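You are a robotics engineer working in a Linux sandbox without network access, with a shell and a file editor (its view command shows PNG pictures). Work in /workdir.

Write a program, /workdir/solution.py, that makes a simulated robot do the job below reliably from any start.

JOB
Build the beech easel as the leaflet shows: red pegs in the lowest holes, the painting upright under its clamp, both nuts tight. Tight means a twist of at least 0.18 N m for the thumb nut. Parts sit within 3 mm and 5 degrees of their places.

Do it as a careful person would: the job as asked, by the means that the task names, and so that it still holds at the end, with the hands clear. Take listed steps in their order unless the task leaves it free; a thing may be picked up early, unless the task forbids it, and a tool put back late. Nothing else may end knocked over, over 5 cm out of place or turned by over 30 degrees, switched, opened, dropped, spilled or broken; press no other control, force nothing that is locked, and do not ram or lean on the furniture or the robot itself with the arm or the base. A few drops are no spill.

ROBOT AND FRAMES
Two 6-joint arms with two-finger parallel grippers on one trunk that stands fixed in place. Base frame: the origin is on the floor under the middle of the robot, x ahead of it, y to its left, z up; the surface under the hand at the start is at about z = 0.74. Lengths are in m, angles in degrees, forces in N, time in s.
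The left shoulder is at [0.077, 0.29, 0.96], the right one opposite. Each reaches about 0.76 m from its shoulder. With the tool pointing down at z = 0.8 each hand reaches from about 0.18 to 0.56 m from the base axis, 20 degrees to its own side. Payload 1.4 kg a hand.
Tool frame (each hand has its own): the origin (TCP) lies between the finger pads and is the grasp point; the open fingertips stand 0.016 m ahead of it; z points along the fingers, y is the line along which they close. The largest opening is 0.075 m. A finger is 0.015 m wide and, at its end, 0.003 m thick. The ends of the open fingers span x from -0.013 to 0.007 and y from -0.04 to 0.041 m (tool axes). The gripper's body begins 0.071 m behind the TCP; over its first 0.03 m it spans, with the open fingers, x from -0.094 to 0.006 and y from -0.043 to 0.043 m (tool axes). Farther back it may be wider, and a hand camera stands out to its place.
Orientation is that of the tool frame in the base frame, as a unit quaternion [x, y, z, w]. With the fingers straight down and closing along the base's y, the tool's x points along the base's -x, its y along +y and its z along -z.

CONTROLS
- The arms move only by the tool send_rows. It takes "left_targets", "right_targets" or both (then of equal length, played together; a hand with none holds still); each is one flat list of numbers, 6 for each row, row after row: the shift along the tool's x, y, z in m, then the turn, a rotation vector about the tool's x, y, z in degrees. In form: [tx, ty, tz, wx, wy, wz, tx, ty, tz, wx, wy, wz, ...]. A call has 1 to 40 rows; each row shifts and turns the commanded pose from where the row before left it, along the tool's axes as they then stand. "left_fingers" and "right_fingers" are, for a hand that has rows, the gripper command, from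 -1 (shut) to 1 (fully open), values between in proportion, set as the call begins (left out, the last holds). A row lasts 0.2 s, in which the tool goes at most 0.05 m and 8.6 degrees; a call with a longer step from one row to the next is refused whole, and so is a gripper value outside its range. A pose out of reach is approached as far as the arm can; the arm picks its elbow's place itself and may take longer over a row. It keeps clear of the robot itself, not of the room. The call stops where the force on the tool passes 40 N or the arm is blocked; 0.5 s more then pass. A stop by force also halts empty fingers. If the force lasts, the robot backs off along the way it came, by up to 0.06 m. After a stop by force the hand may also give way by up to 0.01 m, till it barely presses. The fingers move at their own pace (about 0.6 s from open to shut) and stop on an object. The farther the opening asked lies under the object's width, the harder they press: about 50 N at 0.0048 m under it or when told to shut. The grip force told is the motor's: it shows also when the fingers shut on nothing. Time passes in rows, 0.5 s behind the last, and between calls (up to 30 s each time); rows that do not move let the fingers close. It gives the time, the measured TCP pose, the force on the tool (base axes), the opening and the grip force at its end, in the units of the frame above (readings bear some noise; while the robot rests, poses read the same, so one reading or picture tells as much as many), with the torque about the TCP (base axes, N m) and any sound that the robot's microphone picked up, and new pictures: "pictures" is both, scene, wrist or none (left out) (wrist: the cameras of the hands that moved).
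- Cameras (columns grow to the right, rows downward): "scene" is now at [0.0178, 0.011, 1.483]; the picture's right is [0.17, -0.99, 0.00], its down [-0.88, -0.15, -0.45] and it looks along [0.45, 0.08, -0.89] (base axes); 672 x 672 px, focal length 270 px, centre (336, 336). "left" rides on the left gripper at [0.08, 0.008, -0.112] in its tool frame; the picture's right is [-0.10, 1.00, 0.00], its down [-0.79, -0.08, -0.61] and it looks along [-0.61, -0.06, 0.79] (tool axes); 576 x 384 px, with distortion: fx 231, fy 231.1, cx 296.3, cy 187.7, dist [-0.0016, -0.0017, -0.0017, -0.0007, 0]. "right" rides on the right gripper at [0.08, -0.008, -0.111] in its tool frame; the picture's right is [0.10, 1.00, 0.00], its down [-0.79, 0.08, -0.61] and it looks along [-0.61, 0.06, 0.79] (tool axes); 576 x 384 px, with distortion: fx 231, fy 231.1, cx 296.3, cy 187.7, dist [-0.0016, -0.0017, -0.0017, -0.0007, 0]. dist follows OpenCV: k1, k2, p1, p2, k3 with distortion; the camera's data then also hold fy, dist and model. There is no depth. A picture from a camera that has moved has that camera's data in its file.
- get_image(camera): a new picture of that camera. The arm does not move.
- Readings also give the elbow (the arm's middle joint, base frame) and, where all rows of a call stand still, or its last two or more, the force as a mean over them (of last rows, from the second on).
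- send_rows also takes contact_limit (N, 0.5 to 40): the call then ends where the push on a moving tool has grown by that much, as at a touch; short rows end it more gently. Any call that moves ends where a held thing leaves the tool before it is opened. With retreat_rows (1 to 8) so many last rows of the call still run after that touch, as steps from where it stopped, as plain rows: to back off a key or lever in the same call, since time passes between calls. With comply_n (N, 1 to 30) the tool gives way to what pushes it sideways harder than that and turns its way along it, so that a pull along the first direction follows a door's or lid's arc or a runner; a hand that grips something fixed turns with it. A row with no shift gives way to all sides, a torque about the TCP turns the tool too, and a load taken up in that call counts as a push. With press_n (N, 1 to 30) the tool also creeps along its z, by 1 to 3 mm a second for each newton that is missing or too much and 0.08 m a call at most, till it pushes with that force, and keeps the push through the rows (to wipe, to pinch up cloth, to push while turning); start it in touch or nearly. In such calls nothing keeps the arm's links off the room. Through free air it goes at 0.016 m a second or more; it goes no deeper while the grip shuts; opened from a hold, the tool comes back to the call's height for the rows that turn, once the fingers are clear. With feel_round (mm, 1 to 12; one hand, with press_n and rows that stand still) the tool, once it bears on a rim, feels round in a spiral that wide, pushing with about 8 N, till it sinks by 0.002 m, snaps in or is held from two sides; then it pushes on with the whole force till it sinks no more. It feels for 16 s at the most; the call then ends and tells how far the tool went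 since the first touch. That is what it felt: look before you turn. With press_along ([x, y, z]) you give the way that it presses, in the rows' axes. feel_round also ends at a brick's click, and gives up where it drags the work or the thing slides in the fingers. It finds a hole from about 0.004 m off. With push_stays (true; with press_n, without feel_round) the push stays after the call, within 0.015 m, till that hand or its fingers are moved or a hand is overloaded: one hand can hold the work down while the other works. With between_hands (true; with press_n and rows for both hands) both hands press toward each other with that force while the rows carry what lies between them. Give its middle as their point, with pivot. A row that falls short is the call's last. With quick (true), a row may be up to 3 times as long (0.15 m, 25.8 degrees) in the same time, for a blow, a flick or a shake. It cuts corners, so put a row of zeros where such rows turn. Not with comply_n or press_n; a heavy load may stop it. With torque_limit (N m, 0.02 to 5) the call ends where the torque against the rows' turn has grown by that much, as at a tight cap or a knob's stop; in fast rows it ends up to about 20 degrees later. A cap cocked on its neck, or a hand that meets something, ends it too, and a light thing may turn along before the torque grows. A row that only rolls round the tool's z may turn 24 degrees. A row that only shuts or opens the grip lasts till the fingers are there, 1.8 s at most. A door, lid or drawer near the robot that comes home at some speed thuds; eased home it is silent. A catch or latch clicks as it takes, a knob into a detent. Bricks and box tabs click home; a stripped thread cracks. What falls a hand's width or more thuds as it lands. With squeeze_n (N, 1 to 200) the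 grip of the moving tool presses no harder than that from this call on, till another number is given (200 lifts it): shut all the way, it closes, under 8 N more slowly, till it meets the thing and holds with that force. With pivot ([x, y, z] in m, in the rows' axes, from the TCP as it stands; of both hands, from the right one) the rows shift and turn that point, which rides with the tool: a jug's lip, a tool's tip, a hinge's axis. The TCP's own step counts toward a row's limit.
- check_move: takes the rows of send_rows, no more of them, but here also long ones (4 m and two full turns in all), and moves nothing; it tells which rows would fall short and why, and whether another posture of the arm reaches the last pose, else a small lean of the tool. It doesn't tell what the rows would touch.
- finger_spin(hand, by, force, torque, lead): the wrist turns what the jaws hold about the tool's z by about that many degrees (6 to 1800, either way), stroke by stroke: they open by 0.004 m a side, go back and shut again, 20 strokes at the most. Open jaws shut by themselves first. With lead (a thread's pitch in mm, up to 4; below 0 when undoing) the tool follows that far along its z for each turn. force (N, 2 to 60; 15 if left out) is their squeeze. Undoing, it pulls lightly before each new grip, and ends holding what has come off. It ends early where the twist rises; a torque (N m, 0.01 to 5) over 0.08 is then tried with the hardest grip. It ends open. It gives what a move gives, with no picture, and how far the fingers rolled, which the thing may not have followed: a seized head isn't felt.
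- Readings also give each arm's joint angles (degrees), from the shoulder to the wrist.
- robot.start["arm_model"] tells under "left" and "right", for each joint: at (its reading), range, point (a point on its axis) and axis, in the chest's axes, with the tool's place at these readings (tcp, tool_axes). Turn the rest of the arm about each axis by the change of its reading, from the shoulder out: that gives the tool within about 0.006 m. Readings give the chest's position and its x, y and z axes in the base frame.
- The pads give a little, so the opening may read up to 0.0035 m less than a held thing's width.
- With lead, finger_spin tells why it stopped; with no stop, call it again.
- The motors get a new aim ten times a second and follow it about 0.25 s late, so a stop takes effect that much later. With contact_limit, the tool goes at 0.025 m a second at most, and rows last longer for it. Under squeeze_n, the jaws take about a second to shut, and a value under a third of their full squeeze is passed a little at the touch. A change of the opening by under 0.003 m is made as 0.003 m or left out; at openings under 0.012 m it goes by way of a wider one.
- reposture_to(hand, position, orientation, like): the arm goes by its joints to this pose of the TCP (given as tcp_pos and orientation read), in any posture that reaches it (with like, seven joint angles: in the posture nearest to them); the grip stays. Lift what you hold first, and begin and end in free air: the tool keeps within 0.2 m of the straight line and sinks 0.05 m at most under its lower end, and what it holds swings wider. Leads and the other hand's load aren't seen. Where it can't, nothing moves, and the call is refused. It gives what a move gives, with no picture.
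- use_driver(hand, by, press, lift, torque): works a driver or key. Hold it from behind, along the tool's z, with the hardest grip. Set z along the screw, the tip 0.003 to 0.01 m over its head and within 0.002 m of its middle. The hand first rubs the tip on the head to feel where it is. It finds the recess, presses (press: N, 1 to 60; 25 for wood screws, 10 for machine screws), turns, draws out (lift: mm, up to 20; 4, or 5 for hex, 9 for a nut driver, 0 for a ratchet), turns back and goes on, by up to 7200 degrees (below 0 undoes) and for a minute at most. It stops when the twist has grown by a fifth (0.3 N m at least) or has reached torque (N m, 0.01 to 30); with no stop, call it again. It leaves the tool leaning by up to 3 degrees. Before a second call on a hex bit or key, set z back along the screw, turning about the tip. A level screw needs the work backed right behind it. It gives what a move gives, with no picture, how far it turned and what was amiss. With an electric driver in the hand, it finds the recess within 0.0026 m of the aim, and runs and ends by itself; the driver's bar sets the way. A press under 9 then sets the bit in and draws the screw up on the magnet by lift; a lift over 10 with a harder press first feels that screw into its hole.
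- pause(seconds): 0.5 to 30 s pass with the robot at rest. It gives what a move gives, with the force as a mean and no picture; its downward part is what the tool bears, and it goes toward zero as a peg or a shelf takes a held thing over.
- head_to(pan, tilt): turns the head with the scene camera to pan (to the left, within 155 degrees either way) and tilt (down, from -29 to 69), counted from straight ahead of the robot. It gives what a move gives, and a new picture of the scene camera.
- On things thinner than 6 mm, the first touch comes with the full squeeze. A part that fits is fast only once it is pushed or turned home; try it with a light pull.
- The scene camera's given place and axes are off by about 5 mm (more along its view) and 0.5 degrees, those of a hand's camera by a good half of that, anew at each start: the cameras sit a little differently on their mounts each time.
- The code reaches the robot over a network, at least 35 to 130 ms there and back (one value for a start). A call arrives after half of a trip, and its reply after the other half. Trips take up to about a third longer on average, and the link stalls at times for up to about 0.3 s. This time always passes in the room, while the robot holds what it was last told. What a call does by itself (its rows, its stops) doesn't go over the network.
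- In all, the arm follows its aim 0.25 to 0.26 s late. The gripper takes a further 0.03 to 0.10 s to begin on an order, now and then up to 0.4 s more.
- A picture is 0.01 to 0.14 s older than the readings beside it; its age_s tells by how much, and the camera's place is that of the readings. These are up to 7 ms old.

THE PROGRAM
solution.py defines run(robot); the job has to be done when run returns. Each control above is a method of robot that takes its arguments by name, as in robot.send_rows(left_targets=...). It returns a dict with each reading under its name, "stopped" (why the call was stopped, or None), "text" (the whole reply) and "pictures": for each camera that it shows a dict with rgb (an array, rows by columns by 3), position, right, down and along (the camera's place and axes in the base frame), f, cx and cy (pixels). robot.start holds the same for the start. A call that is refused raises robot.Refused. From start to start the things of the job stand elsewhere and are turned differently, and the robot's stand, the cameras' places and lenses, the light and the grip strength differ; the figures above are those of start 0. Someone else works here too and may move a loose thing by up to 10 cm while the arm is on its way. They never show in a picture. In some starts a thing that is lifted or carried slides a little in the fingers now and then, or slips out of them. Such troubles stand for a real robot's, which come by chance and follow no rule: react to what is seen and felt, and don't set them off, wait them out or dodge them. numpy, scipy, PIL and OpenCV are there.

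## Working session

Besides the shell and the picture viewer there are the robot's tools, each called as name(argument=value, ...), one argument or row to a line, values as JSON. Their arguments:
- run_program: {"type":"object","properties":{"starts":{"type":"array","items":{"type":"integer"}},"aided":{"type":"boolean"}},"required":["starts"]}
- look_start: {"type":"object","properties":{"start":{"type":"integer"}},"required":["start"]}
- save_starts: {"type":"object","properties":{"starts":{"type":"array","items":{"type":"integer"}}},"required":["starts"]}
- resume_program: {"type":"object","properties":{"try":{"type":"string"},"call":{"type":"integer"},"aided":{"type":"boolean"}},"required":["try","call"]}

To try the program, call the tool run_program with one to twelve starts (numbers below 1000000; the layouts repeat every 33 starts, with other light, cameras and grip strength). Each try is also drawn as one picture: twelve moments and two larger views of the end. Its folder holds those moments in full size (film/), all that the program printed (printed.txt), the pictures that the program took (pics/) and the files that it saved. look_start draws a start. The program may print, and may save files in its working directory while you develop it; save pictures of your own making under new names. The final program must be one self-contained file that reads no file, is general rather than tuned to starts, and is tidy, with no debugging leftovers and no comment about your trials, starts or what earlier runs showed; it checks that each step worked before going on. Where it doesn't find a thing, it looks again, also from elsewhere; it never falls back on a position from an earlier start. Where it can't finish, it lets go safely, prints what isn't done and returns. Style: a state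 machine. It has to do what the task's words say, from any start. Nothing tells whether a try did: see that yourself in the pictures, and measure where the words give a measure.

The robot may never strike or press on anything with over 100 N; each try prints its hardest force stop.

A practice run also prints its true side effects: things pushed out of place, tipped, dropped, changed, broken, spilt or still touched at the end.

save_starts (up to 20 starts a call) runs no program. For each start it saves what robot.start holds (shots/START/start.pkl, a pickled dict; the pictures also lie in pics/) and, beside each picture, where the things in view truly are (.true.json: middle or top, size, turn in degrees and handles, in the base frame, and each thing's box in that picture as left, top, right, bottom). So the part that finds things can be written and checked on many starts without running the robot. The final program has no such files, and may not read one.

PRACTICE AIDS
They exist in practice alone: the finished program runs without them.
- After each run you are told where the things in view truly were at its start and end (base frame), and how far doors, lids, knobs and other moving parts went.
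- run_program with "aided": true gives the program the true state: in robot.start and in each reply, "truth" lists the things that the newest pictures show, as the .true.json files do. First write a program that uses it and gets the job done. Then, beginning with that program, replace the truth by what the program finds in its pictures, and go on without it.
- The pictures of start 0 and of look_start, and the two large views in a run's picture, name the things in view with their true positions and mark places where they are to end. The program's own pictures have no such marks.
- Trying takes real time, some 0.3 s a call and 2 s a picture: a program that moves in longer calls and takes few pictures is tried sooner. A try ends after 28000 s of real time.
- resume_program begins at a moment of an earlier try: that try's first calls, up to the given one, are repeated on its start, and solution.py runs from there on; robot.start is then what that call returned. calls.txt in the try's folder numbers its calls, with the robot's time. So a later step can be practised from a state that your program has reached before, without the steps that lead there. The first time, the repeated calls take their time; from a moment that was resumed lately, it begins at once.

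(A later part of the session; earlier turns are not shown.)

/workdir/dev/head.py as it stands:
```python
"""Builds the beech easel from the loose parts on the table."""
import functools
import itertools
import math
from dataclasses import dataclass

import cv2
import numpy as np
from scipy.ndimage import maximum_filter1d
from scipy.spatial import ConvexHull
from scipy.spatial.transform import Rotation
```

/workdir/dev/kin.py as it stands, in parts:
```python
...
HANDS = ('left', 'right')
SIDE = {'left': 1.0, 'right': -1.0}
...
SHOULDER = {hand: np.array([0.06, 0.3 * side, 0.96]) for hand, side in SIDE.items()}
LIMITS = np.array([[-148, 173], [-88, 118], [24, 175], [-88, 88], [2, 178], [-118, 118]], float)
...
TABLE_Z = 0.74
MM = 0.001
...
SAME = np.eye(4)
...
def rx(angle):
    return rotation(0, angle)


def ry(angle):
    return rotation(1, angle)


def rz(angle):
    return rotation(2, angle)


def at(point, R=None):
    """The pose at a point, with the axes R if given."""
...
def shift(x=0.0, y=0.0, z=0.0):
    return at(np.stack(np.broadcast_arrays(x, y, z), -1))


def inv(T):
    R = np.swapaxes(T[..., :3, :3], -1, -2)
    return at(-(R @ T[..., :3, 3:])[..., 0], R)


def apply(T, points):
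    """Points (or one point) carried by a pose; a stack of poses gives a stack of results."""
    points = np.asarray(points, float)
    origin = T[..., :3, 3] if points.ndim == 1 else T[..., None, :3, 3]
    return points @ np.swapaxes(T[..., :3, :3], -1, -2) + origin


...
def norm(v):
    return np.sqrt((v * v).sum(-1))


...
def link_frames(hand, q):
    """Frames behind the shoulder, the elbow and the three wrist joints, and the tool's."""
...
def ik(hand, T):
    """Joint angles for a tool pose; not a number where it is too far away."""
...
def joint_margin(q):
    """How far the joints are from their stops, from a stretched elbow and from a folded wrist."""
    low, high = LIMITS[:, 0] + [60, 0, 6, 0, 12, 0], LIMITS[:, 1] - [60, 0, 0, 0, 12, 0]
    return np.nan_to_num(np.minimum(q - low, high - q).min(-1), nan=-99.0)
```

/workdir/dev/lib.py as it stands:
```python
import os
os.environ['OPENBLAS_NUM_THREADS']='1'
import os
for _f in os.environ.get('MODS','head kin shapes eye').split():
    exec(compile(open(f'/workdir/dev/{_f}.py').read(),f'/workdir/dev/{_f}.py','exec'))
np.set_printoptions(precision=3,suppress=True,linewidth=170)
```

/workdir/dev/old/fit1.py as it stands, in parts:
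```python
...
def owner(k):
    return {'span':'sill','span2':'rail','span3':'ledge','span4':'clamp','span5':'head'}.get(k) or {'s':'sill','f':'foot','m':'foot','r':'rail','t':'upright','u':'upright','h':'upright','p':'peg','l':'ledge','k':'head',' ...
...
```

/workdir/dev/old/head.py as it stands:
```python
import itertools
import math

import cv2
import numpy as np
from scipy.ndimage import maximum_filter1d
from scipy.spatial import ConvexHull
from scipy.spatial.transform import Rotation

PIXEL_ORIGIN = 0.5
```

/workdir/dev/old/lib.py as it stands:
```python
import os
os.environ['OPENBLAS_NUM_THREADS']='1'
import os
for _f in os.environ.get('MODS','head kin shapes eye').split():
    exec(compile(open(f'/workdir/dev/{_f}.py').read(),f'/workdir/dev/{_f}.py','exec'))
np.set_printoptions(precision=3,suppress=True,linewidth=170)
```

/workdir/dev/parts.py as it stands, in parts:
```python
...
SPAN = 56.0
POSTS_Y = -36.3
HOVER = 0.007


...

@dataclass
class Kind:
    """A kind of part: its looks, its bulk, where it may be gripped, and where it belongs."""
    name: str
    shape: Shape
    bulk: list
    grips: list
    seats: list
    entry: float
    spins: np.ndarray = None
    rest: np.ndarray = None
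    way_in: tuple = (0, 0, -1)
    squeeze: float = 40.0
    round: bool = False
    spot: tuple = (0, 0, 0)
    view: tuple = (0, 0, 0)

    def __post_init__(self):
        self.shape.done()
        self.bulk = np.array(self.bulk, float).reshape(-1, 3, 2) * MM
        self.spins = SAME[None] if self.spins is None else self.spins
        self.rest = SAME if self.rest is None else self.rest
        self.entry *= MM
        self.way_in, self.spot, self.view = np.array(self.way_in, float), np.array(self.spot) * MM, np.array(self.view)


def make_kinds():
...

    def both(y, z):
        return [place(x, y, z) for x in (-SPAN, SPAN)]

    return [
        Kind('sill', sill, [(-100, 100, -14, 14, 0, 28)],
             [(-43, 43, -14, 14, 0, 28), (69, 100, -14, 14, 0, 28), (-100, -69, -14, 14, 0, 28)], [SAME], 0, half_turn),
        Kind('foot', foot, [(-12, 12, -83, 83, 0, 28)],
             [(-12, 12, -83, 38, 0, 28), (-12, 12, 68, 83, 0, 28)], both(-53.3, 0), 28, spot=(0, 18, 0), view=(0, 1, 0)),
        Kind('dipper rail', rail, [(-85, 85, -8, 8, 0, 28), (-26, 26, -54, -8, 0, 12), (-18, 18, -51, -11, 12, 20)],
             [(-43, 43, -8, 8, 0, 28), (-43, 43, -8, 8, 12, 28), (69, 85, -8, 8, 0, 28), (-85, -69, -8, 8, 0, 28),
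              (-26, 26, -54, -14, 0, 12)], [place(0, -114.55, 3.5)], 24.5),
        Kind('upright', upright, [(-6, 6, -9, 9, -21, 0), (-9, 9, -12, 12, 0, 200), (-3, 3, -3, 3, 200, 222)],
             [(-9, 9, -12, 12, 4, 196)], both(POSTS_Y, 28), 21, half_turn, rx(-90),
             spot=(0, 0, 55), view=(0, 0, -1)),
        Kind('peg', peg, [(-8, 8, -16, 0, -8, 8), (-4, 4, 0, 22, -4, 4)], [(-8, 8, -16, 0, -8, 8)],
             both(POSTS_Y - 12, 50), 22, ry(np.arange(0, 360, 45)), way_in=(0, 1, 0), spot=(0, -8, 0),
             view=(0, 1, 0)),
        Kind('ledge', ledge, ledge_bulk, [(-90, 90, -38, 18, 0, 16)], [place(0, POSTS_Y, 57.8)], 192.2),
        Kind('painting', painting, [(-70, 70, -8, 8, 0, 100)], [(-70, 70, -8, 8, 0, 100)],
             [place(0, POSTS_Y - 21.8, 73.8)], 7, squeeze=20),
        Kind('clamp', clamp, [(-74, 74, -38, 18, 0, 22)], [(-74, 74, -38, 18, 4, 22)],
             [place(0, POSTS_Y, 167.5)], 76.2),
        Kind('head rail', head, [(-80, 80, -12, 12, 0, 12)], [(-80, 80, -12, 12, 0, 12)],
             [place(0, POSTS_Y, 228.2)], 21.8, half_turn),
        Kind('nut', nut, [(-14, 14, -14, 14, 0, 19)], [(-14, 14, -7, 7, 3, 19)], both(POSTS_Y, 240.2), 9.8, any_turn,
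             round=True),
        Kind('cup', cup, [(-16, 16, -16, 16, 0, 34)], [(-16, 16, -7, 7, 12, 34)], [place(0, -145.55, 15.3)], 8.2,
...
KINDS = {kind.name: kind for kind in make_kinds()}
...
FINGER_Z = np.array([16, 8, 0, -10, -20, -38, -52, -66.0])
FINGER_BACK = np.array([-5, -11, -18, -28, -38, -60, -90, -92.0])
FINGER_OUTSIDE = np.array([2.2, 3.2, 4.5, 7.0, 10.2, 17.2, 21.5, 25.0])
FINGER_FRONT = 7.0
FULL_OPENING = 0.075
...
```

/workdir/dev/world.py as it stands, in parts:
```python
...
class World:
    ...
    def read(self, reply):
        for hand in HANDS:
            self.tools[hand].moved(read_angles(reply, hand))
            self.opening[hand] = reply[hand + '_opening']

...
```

```bash
cd /workdir/dev
cat > space.py <<'EOF'

# ---------------------------------------------------------------- room to move
# The robot and what it carries are balls (x, y, z, radius); obstacles are boxes.

FAR = 0.05
ROBOT_BOXES = [(-80, 165, -410, 410, 820, 890), (-50, 50, -50, 50, 890, 1600)]


def steps(a, b, stride):
    return np.linspace(a, b, max(2, math.ceil(abs(b - a) / stride) + 1))


def finger_balls():
    balls = []
    for z in np.r_[16, 11, 6, 0:-67:-7.3]:
        back, outside = [np.interp(-z, -FINGER_Z, side) for side in (FINGER_BACK, FINGER_OUTSIDE)]
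        radius = float(np.clip(-z / 15, 0, 2))
        balls += [(x, y, z, radius) for x in steps(back, FINGER_FRONT, 9) for y in (0, outside)]
        balls += [(x, outside / 2, z, radius) for x in (back, FINGER_FRONT) if outside > 10]
    return np.array(balls) * MM


def palm_balls(hand):
    balls = [(x, y, -74, 13) for x in steps(-83, -5, 12) for y in steps(-32, 32, 12)]
    balls += [(-80, 0, -94, 20), (86, 8 * SIDE[hand], -119, 20)] + [(-44, 0, z, 33) for z in (-100, -122, -144, -166)]
    return np.array(balls + [(x, 8 * SIDE[hand], -125, 8) for x in steps(-15, 70, 9)]) * MM


FINGER_BALLS = finger_balls()
PALM_BALLS = {hand: palm_balls(hand) for hand in HANDS}
LINK_BALLS = {0: np.array([(0, 0, z, 0.042) for z in steps(0.1, 0.22, 0.04)] + [(0, 0, 0.264, 0.06)]),
              1: np.array([(-0.06, 0, z, 0.04) for z in steps(0.02, 0.245, 0.035)]),
              2: np.array([(-0.06, 0, 0.074, 0.042), (-0.05, 0, 0.03, 0.036)])}


def hand_balls(hand, opening):
    finger = FINGER_BALLS + [0, opening / 2, 0, 0]
    return np.vstack([finger, finger * [1, -1, 1, 1], PALM_BALLS[hand]])


def part_balls(kind, stride=0.009):
    """Points along the edges of a part's bulk."""
    points = []
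    for box in kind.bulk:
        for k in range(3):
            points += list(itertools.product(*[steps(*box[i], stride) if i == k else box[i] for i in range(3)]))
    return np.pad(np.array(points), ((0, 0), (0, 1)))


def carried(T, balls):
    centres = apply(T, balls[:, :3])
    return np.concatenate([centres, np.broadcast_to(balls[:, 3:], centres.shape[:-1] + (1,))], -1)


def arm_balls(frames):
    return np.concatenate([carried(frames[k], balls) for k, balls in LINK_BALLS.items()], -2)


class Obstacles:
    """Boxes, each with its owner."""

    def __init__(self):
        self.boxes = []

    def add(self, T, bulk, owner=None, round=False):
        for box in bulk:
            centre, half = T @ at(box.mean(1)), (box[:, 1] - box[:, 0]) / 2
            reach = np.abs(centre[:3, :3]) @ half + FAR
            self.boxes.append((inv(centre), half, round, centre[:3, 3] - reach, centre[:3, 3] + reach, owner))
        return self

    def add_part(self, kind, T, owner=None):
        return self.add(T, kind.bulk, owner, kind.round)

    def distances(self, balls):
        """For a stack of sets of balls, the distance of each set from each box, up to FAR."""
        result = np.full((len(balls), len(self.boxes)), FAR)
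        columns = np.ascontiguousarray(np.moveaxis(balls, -1, 0), np.float32)
        low, high = (columns[:3] - columns[3]).min(2).T, (columns[:3] + columns[3]).max(2).T
        for k, (into, half, round, box_low, box_high, _) in enumerate(self.boxes):
            near = np.nonzero(((low < box_high) & (high > box_low)).all(1))[0]
            if len(near):
                some = columns[:, near].reshape(4, -1)
                p = np.abs(np.float32(into[:3, :3]) @ some[:3] + np.float32(into[:3, 3:]))
                if round:
                    p[0], p[1] = np.hypot(p[0], p[1]), 0
                p -= np.float32(half[:, None])
                inside = np.minimum(np.maximum(np.maximum(p[0], p[1]), p[2]), 0)
                outside = np.sqrt(np.square(np.maximum(p, 0)).sum(0))
                result[near, k] = np.minimum((inside + outside - some[3]).reshape(len(near), -1).min(1), FAR)
        return result

    def clearance(self, balls):
        return self.distances(balls).min(1, initial=FAR)

    def touched(self, balls, margin):
        near = self.distances(balls).min(0) < margin
        return list(dict.fromkeys(box[-1] for box, hit in zip(self.boxes, near) if hit))


ROBOT = Obstacles().add(SAME, np.array(ROBOT_BOXES).reshape(-1, 3, 2) * MM + np.array([-0.008, 0.008]))


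def over_table(balls, table_z=TABLE_Z):
    return (balls[..., 2] - balls[..., 3]).min(-1) - table_z


class Space:
    """How much room one arm has, with a given grip and load, among obstacles and beside the other arm."""

    def __init__(self, hand, opening, obstacles, load=None, other=None):
        self.hand, self.obstacles, self.other = hand, obstacles, other
        self.balls = hand_balls(hand, opening)
        if load is not None:
            self.balls = np.vstack([self.balls, load])

    def bodies(self, q):
        frames = link_frames(self.hand, q)
        return carried(frames[-1], self.balls), arm_balls(frames)

    def clearance(self, q):
        if len(q) > 200:
            return np.concatenate([self.clearance(q[i:i + 200]) for i in range(0, len(q), 200)])
        hand, arm = self.bodies(q)
        room = [over_table(hand)] + [o.clearance(balls) for o in (self.obstacles, ROBOT) for balls in (hand, arm)]
        coarse = np.concatenate([hand[:, ::4], hand[:, 2 * len(FINGER_BALLS):][:, :len(PALM_BALLS[self.hand])], arm], 1)
        room.append(self.apart(coarse[:, :-arm.shape[1]], np.array([[*SHOULDER[self.hand], 0.09]])))
        if self.other is not None:
            room.append(self.apart(coarse, self.other) - 0.015)
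        return np.min(room, 0)

    @staticmethod
    def apart(balls, others):
        square = (np.square(balls[..., :3]).sum(-1)[..., None] + np.square(others[:, :3]).sum(-1)
                  - 2 * balls[..., :3] @ others[:, :3].T)
        return (np.sqrt(np.maximum(square, 0)) - balls[..., 3:] - others[:, 3]).min((1, 2))

    def path(self, start, goal, offset):
        """Joint waypoints from start to goal that keep well clear, or None."""
        ends = np.array([start, goal])
        room_at_ends = np.minimum(self.clearance(ends), 0.03) - 0.002
        weight = np.array([1.3, 1.3, 1.0, 0.7, 0.6, 0.4])
        low, high = np.maximum(ends.min(0) - 45, LIMITS[:, 0] + offset + [0, 0, 8, 3, 14, 3]), \
            np.minimum(ends.max(0) + 45, LIMITS[:, 1] + offset - [0, 0, 3, 3, 14, 3])
        random = np.random.default_rng(0)

        def free_share(a, b, wanted):
            share = np.linspace(0, 1, int(norm((b - a) * weight) / 2.0) + 2)[1:]
            q = a + (b - a) * share[:, None]
            needed = (room_at_ends + 0.0012 * np.maximum(norm((q[:, None] - ends) * weight) - 3, 0)).min(1)
            blocked = np.nonzero(self.clearance(q) < np.minimum(needed, wanted))[0]
            return 1.0 if not len(blocked) else 0.0 if blocked[0] < 2 else share[blocked[0] - 2]

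        def extend(tree, target, wanted):
            nearest = min(tree, key=lambda way: norm((way[-1] - target) * weight))
            share = free_share(nearest[-1], target, wanted)
            if share > 0:
                tree.append(nearest + [nearest[-1] + (target - nearest[-1]) * share])
            return share

        def shorten(way, wanted):
            for _ in range(30 if len(way) > 2 else 0):
                i, j = sorted(random.integers(0, len(way) - 1, 2))
                a, b = [way[k] + (way[k + 1] - way[k]) * random.uniform() for k in (i, j)]
                if i < j and free_share(a, b, wanted) == 1:
                    way = way[:i + 1] + [a, b] + way[j + 1:]
            kept = [0]
            while kept[-1] < len(way) - 1:
                kept.append(next((j for j in range(len(way) - 1, kept[-1] + 1, -1)
                                  if free_share(way[kept[-1]], way[j], wanted) == 1), kept[-1] + 1))
            return [way[k] for k in kept]

        for wanted, tries in ((0.028, 150), (0.014, 400)):
            trees = [[start]], [[goal]]
            if free_share(start, goal, wanted) == 1:
                return [start, goal]
            for n in range(tries):
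                one, two = trees[n % 2], trees[1 - n % 2]
                target = random.uniform(low, high)
                if n % 4 < 2:
                    target = np.clip(one[random.integers(len(one))][-1] + random.normal(0, 12, 6), low, high)
                if extend(one, target, wanted) > 0 and extend(two, one[-1][-1], wanted) == 1:
                    return shorten(trees[0][-1] + trees[1][-1][-2::-1], wanted)
        return None

EOF
cat > grasps.py <<'EOF'

# ---------------------------------------------------------------- grasps

@dataclass
class Grasps:
    """Tool poses in a part's frame, with the width gripped, the fingers' overlap and a cost."""
    poses: np.ndarray
    width: np.ndarray
    overlap: np.ndarray
    cost: np.ndarray

    def __getitem__(self, which):
        return Grasps(self.poses[which], self.width[which], self.overlap[which], self.cost[which])


@functools.cache
def grasps_of(name, up):
    """The ways to take a part from above when its axis `up` (a tuple) points up."""
    kind, up = KINDS[name], np.array(up, float)
    upward = int(np.abs(up).argmax())
    pitch = np.r_[-55:56:5.0]
    rows = []
    for box, across, flip in itertools.product(np.array(kind.grips, float).reshape(-1, 3, 2) * MM, range(3), (1, -1)):
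        width, along = np.ptp(box[across]), 3 - upward - across
        if across == upward or width > 0.06 or (kind.round and (across == 1 or flip < 0)):
            continue
        bottom, top = np.sort(box[upward] * up[upward])
        tip = max(bottom + 0.003, top - 0.023)
        y = np.eye(3)[across] * flip
        level = at(np.zeros(3), np.c_[np.cross(y, -up), y, -up])
        inset = max(np.ptp(box[along]) / 2 - 0.008, 0)
        for offset in np.linspace(-inset, inset, 2 * int(inset / 0.009 + 0.5) + 1):
            point = box.mean(1) + np.eye(3)[along] * offset
            point[upward] = 0
            height = tip + 0.007 * np.cos(np.radians(pitch)) + 0.006 * np.abs(np.sin(np.radians(pitch)))
            poses = at(point + up * height[:, None]) @ level @ ry(pitch) @ shift(z=-0.009)
            cost = (np.square((point[along] - kind.spot[along]) / 0.045) + np.square(pitch / 35)
                    + 1.5 * (level[:3, 0] @ kind.view < -0.5) + 1.5 * (top - tip < 0.0091 < kind.shape.hi[2] - 0.006))
            overlap = ((kind.bulk * up[:, None]).max() - tip) / np.cos(np.radians(pitch))
            rows.append((poses, np.full(len(pitch), width), overlap, cost))
    return Grasps(*[np.concatenate(column) for column in zip(*rows)]) if rows else None


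def upward_axis(T):
    k = int(np.abs(T[2, :3]).argmax())
    return tuple(np.eye(3)[k] * np.sign(T[2, k]) + 0.0)


def hand_room(hand, poses, width, obstacles, table_z=TABLE_Z, slack=(0.014, 0.009)):
    """The room that the opened hand has at some poses, and by how much it is best opened there."""
    room = np.zeros((len(slack), len(poses)))
    for w, (k, extra) in itertools.product(np.unique(width), enumerate(slack)):
        balls = hand_balls(hand, min(w + extra, FULL_OPENING))
        for some in np.array_split(np.nonzero(width == w)[0], len(poses) // 200 + 1):
            if len(some):
                placed = carried(poses[some], balls)
                room[k, some] = np.minimum(obstacles.clearance(placed), over_table(placed, table_z) * 2)
    return room.max(0), np.array(slack)[room.argmax(0)]


def room_cost(room):
    return np.where(room > 0.0028, np.square(np.maximum(0.007 - room, 0) / 0.003), np.inf)


def reach_cost(hand, poses, offset):
    """Poses (..., n, 4, 4) that an arm is to pass through: what it costs that they are near its limits."""
    q = ik(hand, poses)
    margin = joint_margin(q - offset).min(-1)
    smooth = np.nan_to_num(np.abs(np.diff(q, axis=-2)).max((-1, -2), initial=0), nan=99) < 50
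    return np.where((margin > 3) & smooth, np.square(np.maximum(12 - margin, 0) / 7), np.inf)


def built_before(kind, seat):
    """The parts that are on the easel when this one goes on, itself included, in the easel's frame."""
    obstacles = Obstacles()
    for other in KINDS.values():
        for T in other.seats:
            if other is not kind or T is kind.seats[seat] or kind.twin_first:
                obstacles.add_part(other, T)
        if other is kind:
            return obstacles


@dataclass
class Fittings:
    """Ways to put a part in its seat: grasp, spin, the tool's poses on the way (easel's frame), cost, opening."""
    grasp: np.ndarray
    spin: np.ndarray
    poses: np.ndarray
    cost: np.ndarray
    slack: np.ndarray


@functools.cache
def fittings_of(name, up, seat, hand):
    kind, grasps = KINDS[name], grasps_of(name, up)
    spin, grasp = [a.ravel() for a in np.indices((len(kind.spins), len(grasps.cost)))]
    seated = kind.seats[seat] @ kind.spins[spin] @ grasps.poses[grasp]
    obstacles = built_before(kind, seat)
    room, slack = hand_room(hand, seated, grasps.width[grasp], obstacles, 0.0)
    keep = np.isfinite(room_cost(room))
    spin, grasp, seated, room, slack = spin[keep], grasp[keep], seated[keep], room[keep], slack[keep]
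    obstacles.boxes = [box for box in obstacles.boxes if box[-1] is None]
    way = [at(-kind.way_in * back) @ seated for back in steps(0, kind.entry + HOVER, 0.015)]
    out = seated @ shift(z=-grasps.overlap[grasp] - 0.006)
    for poses in way[1:] + [out]:
        room = np.minimum(room, hand_room(hand, poses, grasps.width[grasp], obstacles, 0.0, (0.012,))[0] + 0.001)
    cost = room_cost(room) + grasps.cost[grasp]
    keep = np.isfinite(cost)
    poses = np.stack([way[-1], way[len(way) // 2], seated, out], 1)
    return Fittings(grasp[keep], spin[keep], poses[keep], cost[keep], slack[keep])

EOF
python3 - <<'EOF'
s=open('head.py').read().replace("import itertools","import functools\nimport itertools"); open('head.py','w').write(s)
s=open('parts.py').read()
s=s.replace("""    round: bool = False

""","""    round: bool = False
    spot: tuple = (0, 0, 0)
    view: tuple = (0, 0, 0)

""").replace("""        self.way_in = np.array(self.way_in, float)""","""        self.way_in, self.spot, self.view = np.array(self.way_in, float), np.array(self.spot) * MM, np.array(self.view)""")
s=s.replace("both(-53.3, 0), 28),","both(-53.3, 0), 28, spot=(0, 18, 0), view=(0, 1, 0)),")
s=s.replace("21, half_turn, rx(-90)),","21, half_turn, rx(-90),\n             spot=(0, 0, 55), view=(0, 0, -1)),")
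s=s.replace("way_in=(0, 1, 0)),","way_in=(0, 1, 0), spot=(0, -8, 0),\n             view=(0, 1, 0)),")
s=s.replace("POSTS_Y = -36.3\n","POSTS_Y = -36.3\nHOVER = 0.007\n")
open('parts.py','w').write(s)
s=open('grasps.py').read()
a=s.index("def built_before"); b=s.index("@dataclass\nclass Fittings")
s=s[:a]+'''def built_before(kind, seat):
    """The parts that may be on the easel when this one goes on, in the easel's frame."""
    obstacles = Obstacles()
    for other in KINDS.values():
        for k, T in enumerate(other.seats):
            if other is not kind or k != seat:
                obstacles.add_part(other, T)
        if other is kind:
            return obstacles


'''+s[b:]
s=s.replace("""    obstacles = built_before(kind, seat)
    room, slack = hand_room(hand, seated, grasps.width[grasp], obstacles, 0.0)
""","""    obstacles, with_part = built_before(kind, seat), built_before(kind, seat).add_part(kind, kind.seats[seat])
    room, slack = hand_room(hand, seated, grasps.width[grasp], with_part, 0.0)
""").replace("""    obstacles.boxes = [box for box in obstacles.boxes if box[-1] is None]
""","")
s=s.replace("""    return Grasps(*[np.concatenate(column) for column in zip(*rows)]) if rows else None
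""","""    if not rows:
        return None
    grasps = Grasps(*[np.concatenate(column) for column in zip(*rows)])
    lying = resting(kind, tuple(up))
    room, _ = hand_room('left', lying @ grasps.poses, grasps.width, Obstacles().add_part(kind, lying))
    return grasps[np.isfinite(room_cost(room))]


def resting(kind, up):
    \"\"\"The pose of a part that lies on the table with its middle over the origin and the given axis up.\"\"\"
    up = np.array(up, float)
    x = np.roll(np.abs(up), 1)
    T = at(np.zeros(3), np.array([x, np.cross(up, x), up]))
    box = apply(T, [kind.shape.lo, kind.shape.hi])
    return shift(*-box.mean(0)[:2], TABLE_Z - box[:, 2].min()) @ T
""")
open('grasps.py','w').write(s)
EOF
cat > t_site.py <<'EOF'
import os; os.environ['MODS']='head kin shapes parts space grasps'
from lib import *
import time
for k in KINDS.values():
    up=upward_axis(k.rest); t=time.time(); g=grasps_of(k.name,up)
    F=[fittings_of(k.name,up,s,'right') for s in range(len(k.seats))]
    print('\n',k.name,len(g.cost),[len(f.cost) for f in F],'%.1fs'%(time.time()-t))
    if k.name=='sill': continue
    for r in (0.30,0.35,0.40,0.45,0.50):
        row=[]
        for yaw in range(0,360,30):
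            # yaw: direction of the easel's +y (back) relative to the direction away from the shoulder
            E=at([0.06+r,-0.3,TABLE_Z])@rz(yaw-90)@shift(y=-POSTS_Y*MM)
            c=max((f.cost+reach_cost('right',E@f.poses,0)).min(initial=np.inf) for f in F)
            row.append('%4.1f'%c if np.isfinite(c) else '   -')
        print('%.2f'%r,' '.join(row))
EOF
python3 t_site.py
```

```text
 sill 520 [1040] 0.1s

 foot 501 [375, 375] 0.1s
0.30  1.6  1.6  0.3  0.0  0.0  0.0  0.0  0.0  0.0  0.0  0.3  1.6
0.35  1.6  1.6  0.4  0.0  0.0  0.0  0.0  0.0  0.0  0.0  0.4  1.6
0.40  1.6  1.6  0.6  0.0  0.0  0.0  0.0  0.0  0.0  0.0  0.6  1.6
0.45  1.6  1.6  0.8  0.0  0.1  0.0  0.0  0.0  0.1  0.0  0.8  1.6
0.50  1.6  1.7  1.1    -  0.8  0.2  0.1  0.2  0.8    -  1.1  1.7

 dipper rail 215 [67] 0.1s
0.30  2.3  2.3  2.1  2.1  2.1  2.1  2.1  2.1  2.1  2.1  2.1  2.3
0.35  2.3  2.3  2.1  2.1  2.1  2.1  2.1  2.1  2.1  2.1  2.1  2.3
0.40  2.3  2.3  2.1  2.1  2.1  2.5  2.6  2.5  2.1  2.1  2.1  2.3
0.45  2.3  2.3  2.1  2.1  2.6  3.1  3.1  3.1  2.6  2.1  2.1  2.3
0.50  2.3  2.3  2.1  2.4  3.3  3.8  3.8  3.8  3.3  2.4  2.1  2.3

 upright 702 [749, 749] 0.3s
0.30  2.8  2.9  0.9  2.5  0.9  2.9  2.8  2.9  0.9  2.5  0.9  2.9
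0.35  1.3  1.4  0.9  3.0  0.9  1.4  1.3  1.4  0.9  3.0  0.9  1.4
0.40  0.4  0.4  0.9    -  0.9  0.4  0.4  0.4  0.9    -  0.9  0.4
0.45  0.3  0.3  0.8    -  0.8  0.3  0.3  0.3  0.8    -  0.8  0.3
0.50  0.3  0.2  0.8    -  0.8  0.2  0.3  0.2  0.8    -  0.8  0.2

 peg 36 [1, 1] 0.1s
0.30    -    -  4.5    -    -    -    -    -    -    -  4.5    -
0.35  4.6  4.7  4.5    -    -    -    -    -    -    -  4.5  4.7
0.40  4.5  4.5  4.5    -    -    -    -    -    -    -  4.5  4.5
0.45  4.5  4.5  4.5    -    -    -    -    -    -    -  4.5  4.5
0.50  4.5  4.5  4.5    -    -    -    -    -    -    -  4.5  4.5

 ledge 658 [6] 0.1s
0.30    -    -  5.4    -  5.1  6.6    -  6.6  5.1    -  5.4    -
0.35    -  5.2  5.1  6.6  5.1  5.3    -  5.3  5.1  6.6  5.1  5.2
0.40    -  5.1  5.1  5.1  5.1  5.1    -  5.1  5.1  5.1  5.1  5.1
0.45    -  5.1  5.1  5.1  5.1  5.1    -  5.1  5.1  5.1  5.1  5.1
0.50    -  5.1  5.1  5.1  5.1  5.6    -  5.6  5.1  5.1  5.1  5.1

 painting 628 [0] 0.1s
0.30    -    -    -    -    -    -    -    -    -    -    -    -
0.35    -    -    -    -    -    -    -    -    -    -    -    -
0.40    -    -    -    -    -    -    -    -    -    -    -    -
0.45    -    -    -    -    -    -    -    -    -    -    -    -
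0.50    -    -    -    -    -    -    -    -    -    -    -    -

 clamp 550 [273] 0.1s
0.30  1.2  0.2  0.1  0.1  0.1  0.2  1.4  0.2  0.1  0.1  0.1  0.2
0.35  2.9  0.3  0.2  0.1  0.2  0.4    -  0.4  0.2  0.1  0.2  0.3
0.40    -  0.5  0.2  0.2  0.3  0.6    -  0.6  0.3  0.2  0.2  0.5
0.45    -  0.9  0.3  0.3  0.4  1.1    -  1.1  0.4  0.3  0.3  0.9
0.50    -  1.5  0.8  0.8  1.1  1.7    -  1.7  1.1  0.8  0.8  1.5

 head rail 608 [1204] 0.2s
0.30  1.3  0.2  0.1  0.1  0.1  0.2  1.3  0.2  0.1  0.1  0.1  0.2
0.35  2.8  0.2  0.2  0.1  0.2  0.2  2.8  0.2  0.2  0.1  0.2  0.2
0.40    -  0.3  0.2  0.2  0.2  0.3    -  0.3  0.2  0.2  0.2  0.3
0.45    -  0.6  0.4  0.3  0.4  0.6    -  0.6  0.4  0.3  0.4  0.6
0.50    -  0.9  0.7  0.6  0.7  0.9    -  0.9  0.7  0.6  0.7  0.9

 nut 19 [445, 445] 0.1s
0.30  0.2  0.2  0.2  0.2  0.2  0.2  0.2  0.2  0.2  0.2  0.2  0.2
0.35  0.3  0.2  0.2  0.2  0.2  0.2  0.3  0.2  0.2  0.2  0.2  0.2
0.40  0.4  0.3  0.3  0.3  0.3  0.3  0.4  0.3  0.3  0.3  0.3  0.3
0.45  0.5  0.5  0.7  0.7  0.7  0.5  0.5  0.5  0.7  0.7  0.7  0.5
0.50  1.0  1.0  1.3  1.3  1.3  1.0  1.0  1.0  1.3  1.3  1.3  1.0

 cup 21 [103] 0.1s
0.30  0.3  0.3  0.3  0.3  0.3  1.0  1.6  0.6  0.3  0.3  0.3  0.3
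0.35  0.3  0.3  0.3  0.3  0.3  2.2    -  2.2  0.3  0.3  0.3  0.3
0.40  0.3  0.3  0.3  0.3  1.0    -    -    -  0.9  0.3  0.3  0.3
0.45  0.3  0.3  0.3  0.3  1.5    -    -    -  1.5  0.3  0.3  0.3
0.50  0.3  0.3  0.3  0.6  3.5    -    -    -  3.5  0.6  0.3  0.3
```

```bash
cd /workdir/dev
python3 - <<'EOF'
s=open('parts.py').read()
s=s.replace("(-4, 4, 0, 22, -4, 4)], [(-8, 8, -16, 0, -8, 8)],","(-4, 4, 0, 22, -4, 4)],\n             [(-8, 8, -16, -4, -8, 8), (-8, 8, -19, -7, -8, 8)],")
s=s.replace("[(-70, 70, -8, 8, 0, 100)], [(-70, 70, -8, 8, 0, 100)],","[(-70, 70, -8, 8, 0, 100)], [(-70, 70, -8, 8, 83, 100)],")
open('parts.py','w').write(s)
EOF
cat > t_fit2.py <<'EOF'
import os; os.environ['MODS']='head kin shapes parts space grasps'
from lib import *
for name in ('peg','ledge','painting','dipper rail'):
    k=KINDS[name]; up=upward_axis(k.rest); g=grasps_of(name,up)
    f=fittings_of(name,up,len(k.seats)-1,'right'); print(name,len(f.cost))
    for i in np.argsort(f.cost)[:9]:
        G=g.poses[f.grasp[i]]; T=f.poses[i,2]
        print('  cost %.1f room %.1f'%(f.cost[i],7-3*np.sqrt(f.cost[i]-g.cost[f.grasp[i]])),'tip',(apply(G,[0,0,0.016])*1000).round(0),'z',T[:3,2].round(2),'x',T[:3,0].round(2),f.slack[i])
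EOF
python3 t_fit2.py;  python3 t_site.py | grep -A5 -E "peg|paint"
```

```text
peg 12
  cost 1.2 room 3.7 tip [  0. -13.  -5.] z [-0.71  0.   -0.71] x [0. 1. 0.] 0.014
  cost 1.2 room 3.7 tip [  0. -12.  -4.] z [-0.7   0.09 -0.7 ] x [0.06 1.   0.06] 0.014
  cost 1.2 room 3.8 tip [  0. -12.  -4.] z [-0.7   0.17 -0.7 ] x [0.12 0.98 0.12] 0.014
  cost 1.3 room 3.9 tip [  0. -11.  -3.] z [-0.68  0.26 -0.68] x [0.18 0.97 0.18] 0.014
  cost 1.5 room 3.7 tip [  0. -11.  -3.] z [-0.66  0.34 -0.66] x [0.24 0.94 0.24] 0.014
  cost 1.7 room 3.7 tip [  0. -10.  -2.] z [-0.64  0.42 -0.64] x [0.3  0.91 0.3 ] 0.014
  cost 2.1 room 3.5 tip [  0. -10.  -2.] z [-0.61  0.5  -0.61] x [0.35 0.87 0.35] 0.014
  cost 4.1 room 3.6 tip [ 0. -9. -1.] z [-0.54  0.64 -0.54] x [-0.45 -0.77 -0.45] 0.014
  cost 4.2 room 4.0 tip [ 0. -8. -1.] z [-0.5   0.71 -0.5 ] x [-0.5  -0.71 -0.5 ] 0.014
ledge 6
  cost 5.1 room 5.1 tip [ 68. -10.   8.] z [-0.77  0.   -0.64] x [ 0.64  0.   -0.77] 0.014
  cost 5.1 room 5.1 tip [-68. -10.   8.] z [ 0.77  0.   -0.64] x [-0.64  0.   -0.77] 0.014
  cost 5.4 room 7.0 tip [-77. -10.   8.] z [ 0.77  0.   -0.64] x [-0.64  0.   -0.77] 0.014
  cost 5.4 room 7.0 tip [ 77. -10.   8.] z [-0.77  0.   -0.64] x [ 0.64  0.   -0.77] 0.014
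  cost 6.0 room 4.0 tip [-77. -10.   7.] z [ 0.71  0.   -0.71] x [-0.71  0.   -0.71] 0.014
  cost 6.0 room 4.0 tip [ 77. -10.   7.] z [-0.71  0.   -0.71] x [ 0.71  0.   -0.71] 0.014
painting 10
  cost 0.7 room 5.9 tip [ 3.  0. 89.] z [ 0.42  0.   -0.91] x [-0.91  0.   -0.42] 0.014
  cost 0.7 room 5.9 tip [-3.  0. 89.] z [-0.42  0.   -0.91] x [ 0.91  0.   -0.42] 0.014
  cost 0.9 room 5.9 tip [-12.   0.  89.] z [-0.5   0.   -0.87] x [ 0.87  0.   -0.5 ] 0.014
  cost 0.9 room 5.9 tip [12.  0. 89.] z [ 0.5   0.   -0.87] x [-0.87  0.   -0.5 ] 0.014
  cost 1.9 room 4.5 tip [-22.   0.  89.] z [-0.57  0.   -0.82] x [ 0.82  0.   -0.57] 0.014
  cost 1.9 room 4.5 tip [22.  0. 89.] z [ 0.57  0.   -0.82] x [-0.82  0.   -0.57] 0.014
  cost 2.1 room 3.1 tip [ 6.  0. 88.] z [-0.34  0.   -0.94] x [ 0.94  0.   -0.34] 0.014
  cost 2.1 room 3.1 tip [-6.  0. 88.] z [ 0.34  0.   -0.94] x [-0.94  0.   -0.34] 0.014
  cost 3.3 room 3.1 tip [31.  0. 90.] z [ 0.64  0.   -0.77] x [-0.77  0.   -0.64] 0.014
dipper rail 67
  cost 2.1 room 6.8 tip [  0. -34.   3.] z [ 0.  0. -1.] x [0. 1. 0.] 0.014
  cost 2.1 room 5.5 tip [  0. -21.   4.] z [ 0.    0.17 -0.98] x [0.   0.98 0.17] 0.014
  cost 2.1 room 7.0 tip [  0. -33.   4.] z [ 0.    0.09 -1.  ] x [0.   1.   0.09] 0.014
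  cost 2.2 room 7.0 tip [  0. -33.   4.] z [ 0.    0.17 -0.98] x [0.   0.98 0.17] 0.014
  cost 2.2 room 5.4 tip [  0. -20.   5.] z [ 0.    0.26 -0.97] x [0.   0.97 0.26] 0.014
  cost 2.2 room 5.0 tip [  0. -21.   4.] z [ 0.    0.09 -1.  ] x [0.   1.   0.09] 0.014
  cost 2.3 room 7.0 tip [  0. -32.   5.] z [ 0.    0.26 -0.97] x [0.   0.97 0.26] 0.014
  cost 2.3 room 5.8 tip [  0. -35.   4.] z [ 0.   -0.09 -1.  ] x [ 0.    1.   -0.09] 0.014
  cost 2.3 room 6.5 tip [  0. -32.   5.] z [ 0.    0.26 -0.97] x [ 0.   -0.97 -0.26] 0.014
 peg 72 [12, 12] 0.1s
0.30  4.1    -  4.3    -    -    -  1.2    -    -    -  4.3    -
0.35  4.1  4.5  4.3    -    -    -  1.7    -    -    -  4.3  4.5
0.40  4.1  4.1  4.3    -    -    -    -    -    -    -  4.3  4.1
0.45  4.1  4.1  4.3    -    -    -    -    -    -    -  4.3  4.1
0.50  4.1  4.3  4.3    -    -    -    -    -    -    -  4.3  4.3
--
 painting 638 [10] 0.1s
0.30  0.7  0.7  0.7  0.7  0.7  0.7  0.7  0.7  0.7  0.7  0.7  0.7
0.35  0.7  0.7  0.7  0.7  0.7  0.7  0.7  0.7  0.7  0.7  0.7  0.7
0.40  0.7  0.7  0.7  0.7  0.7  0.7  1.0  0.7  0.7  0.7  0.7  0.7
0.45  1.2  0.7  0.7  0.7  0.7  0.7    -  0.7  0.7  0.7  0.7  0.7
0.50    -  0.7  0.7  0.7  0.7  1.9    -  1.9  0.7  0.7  0.7  0.7
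```

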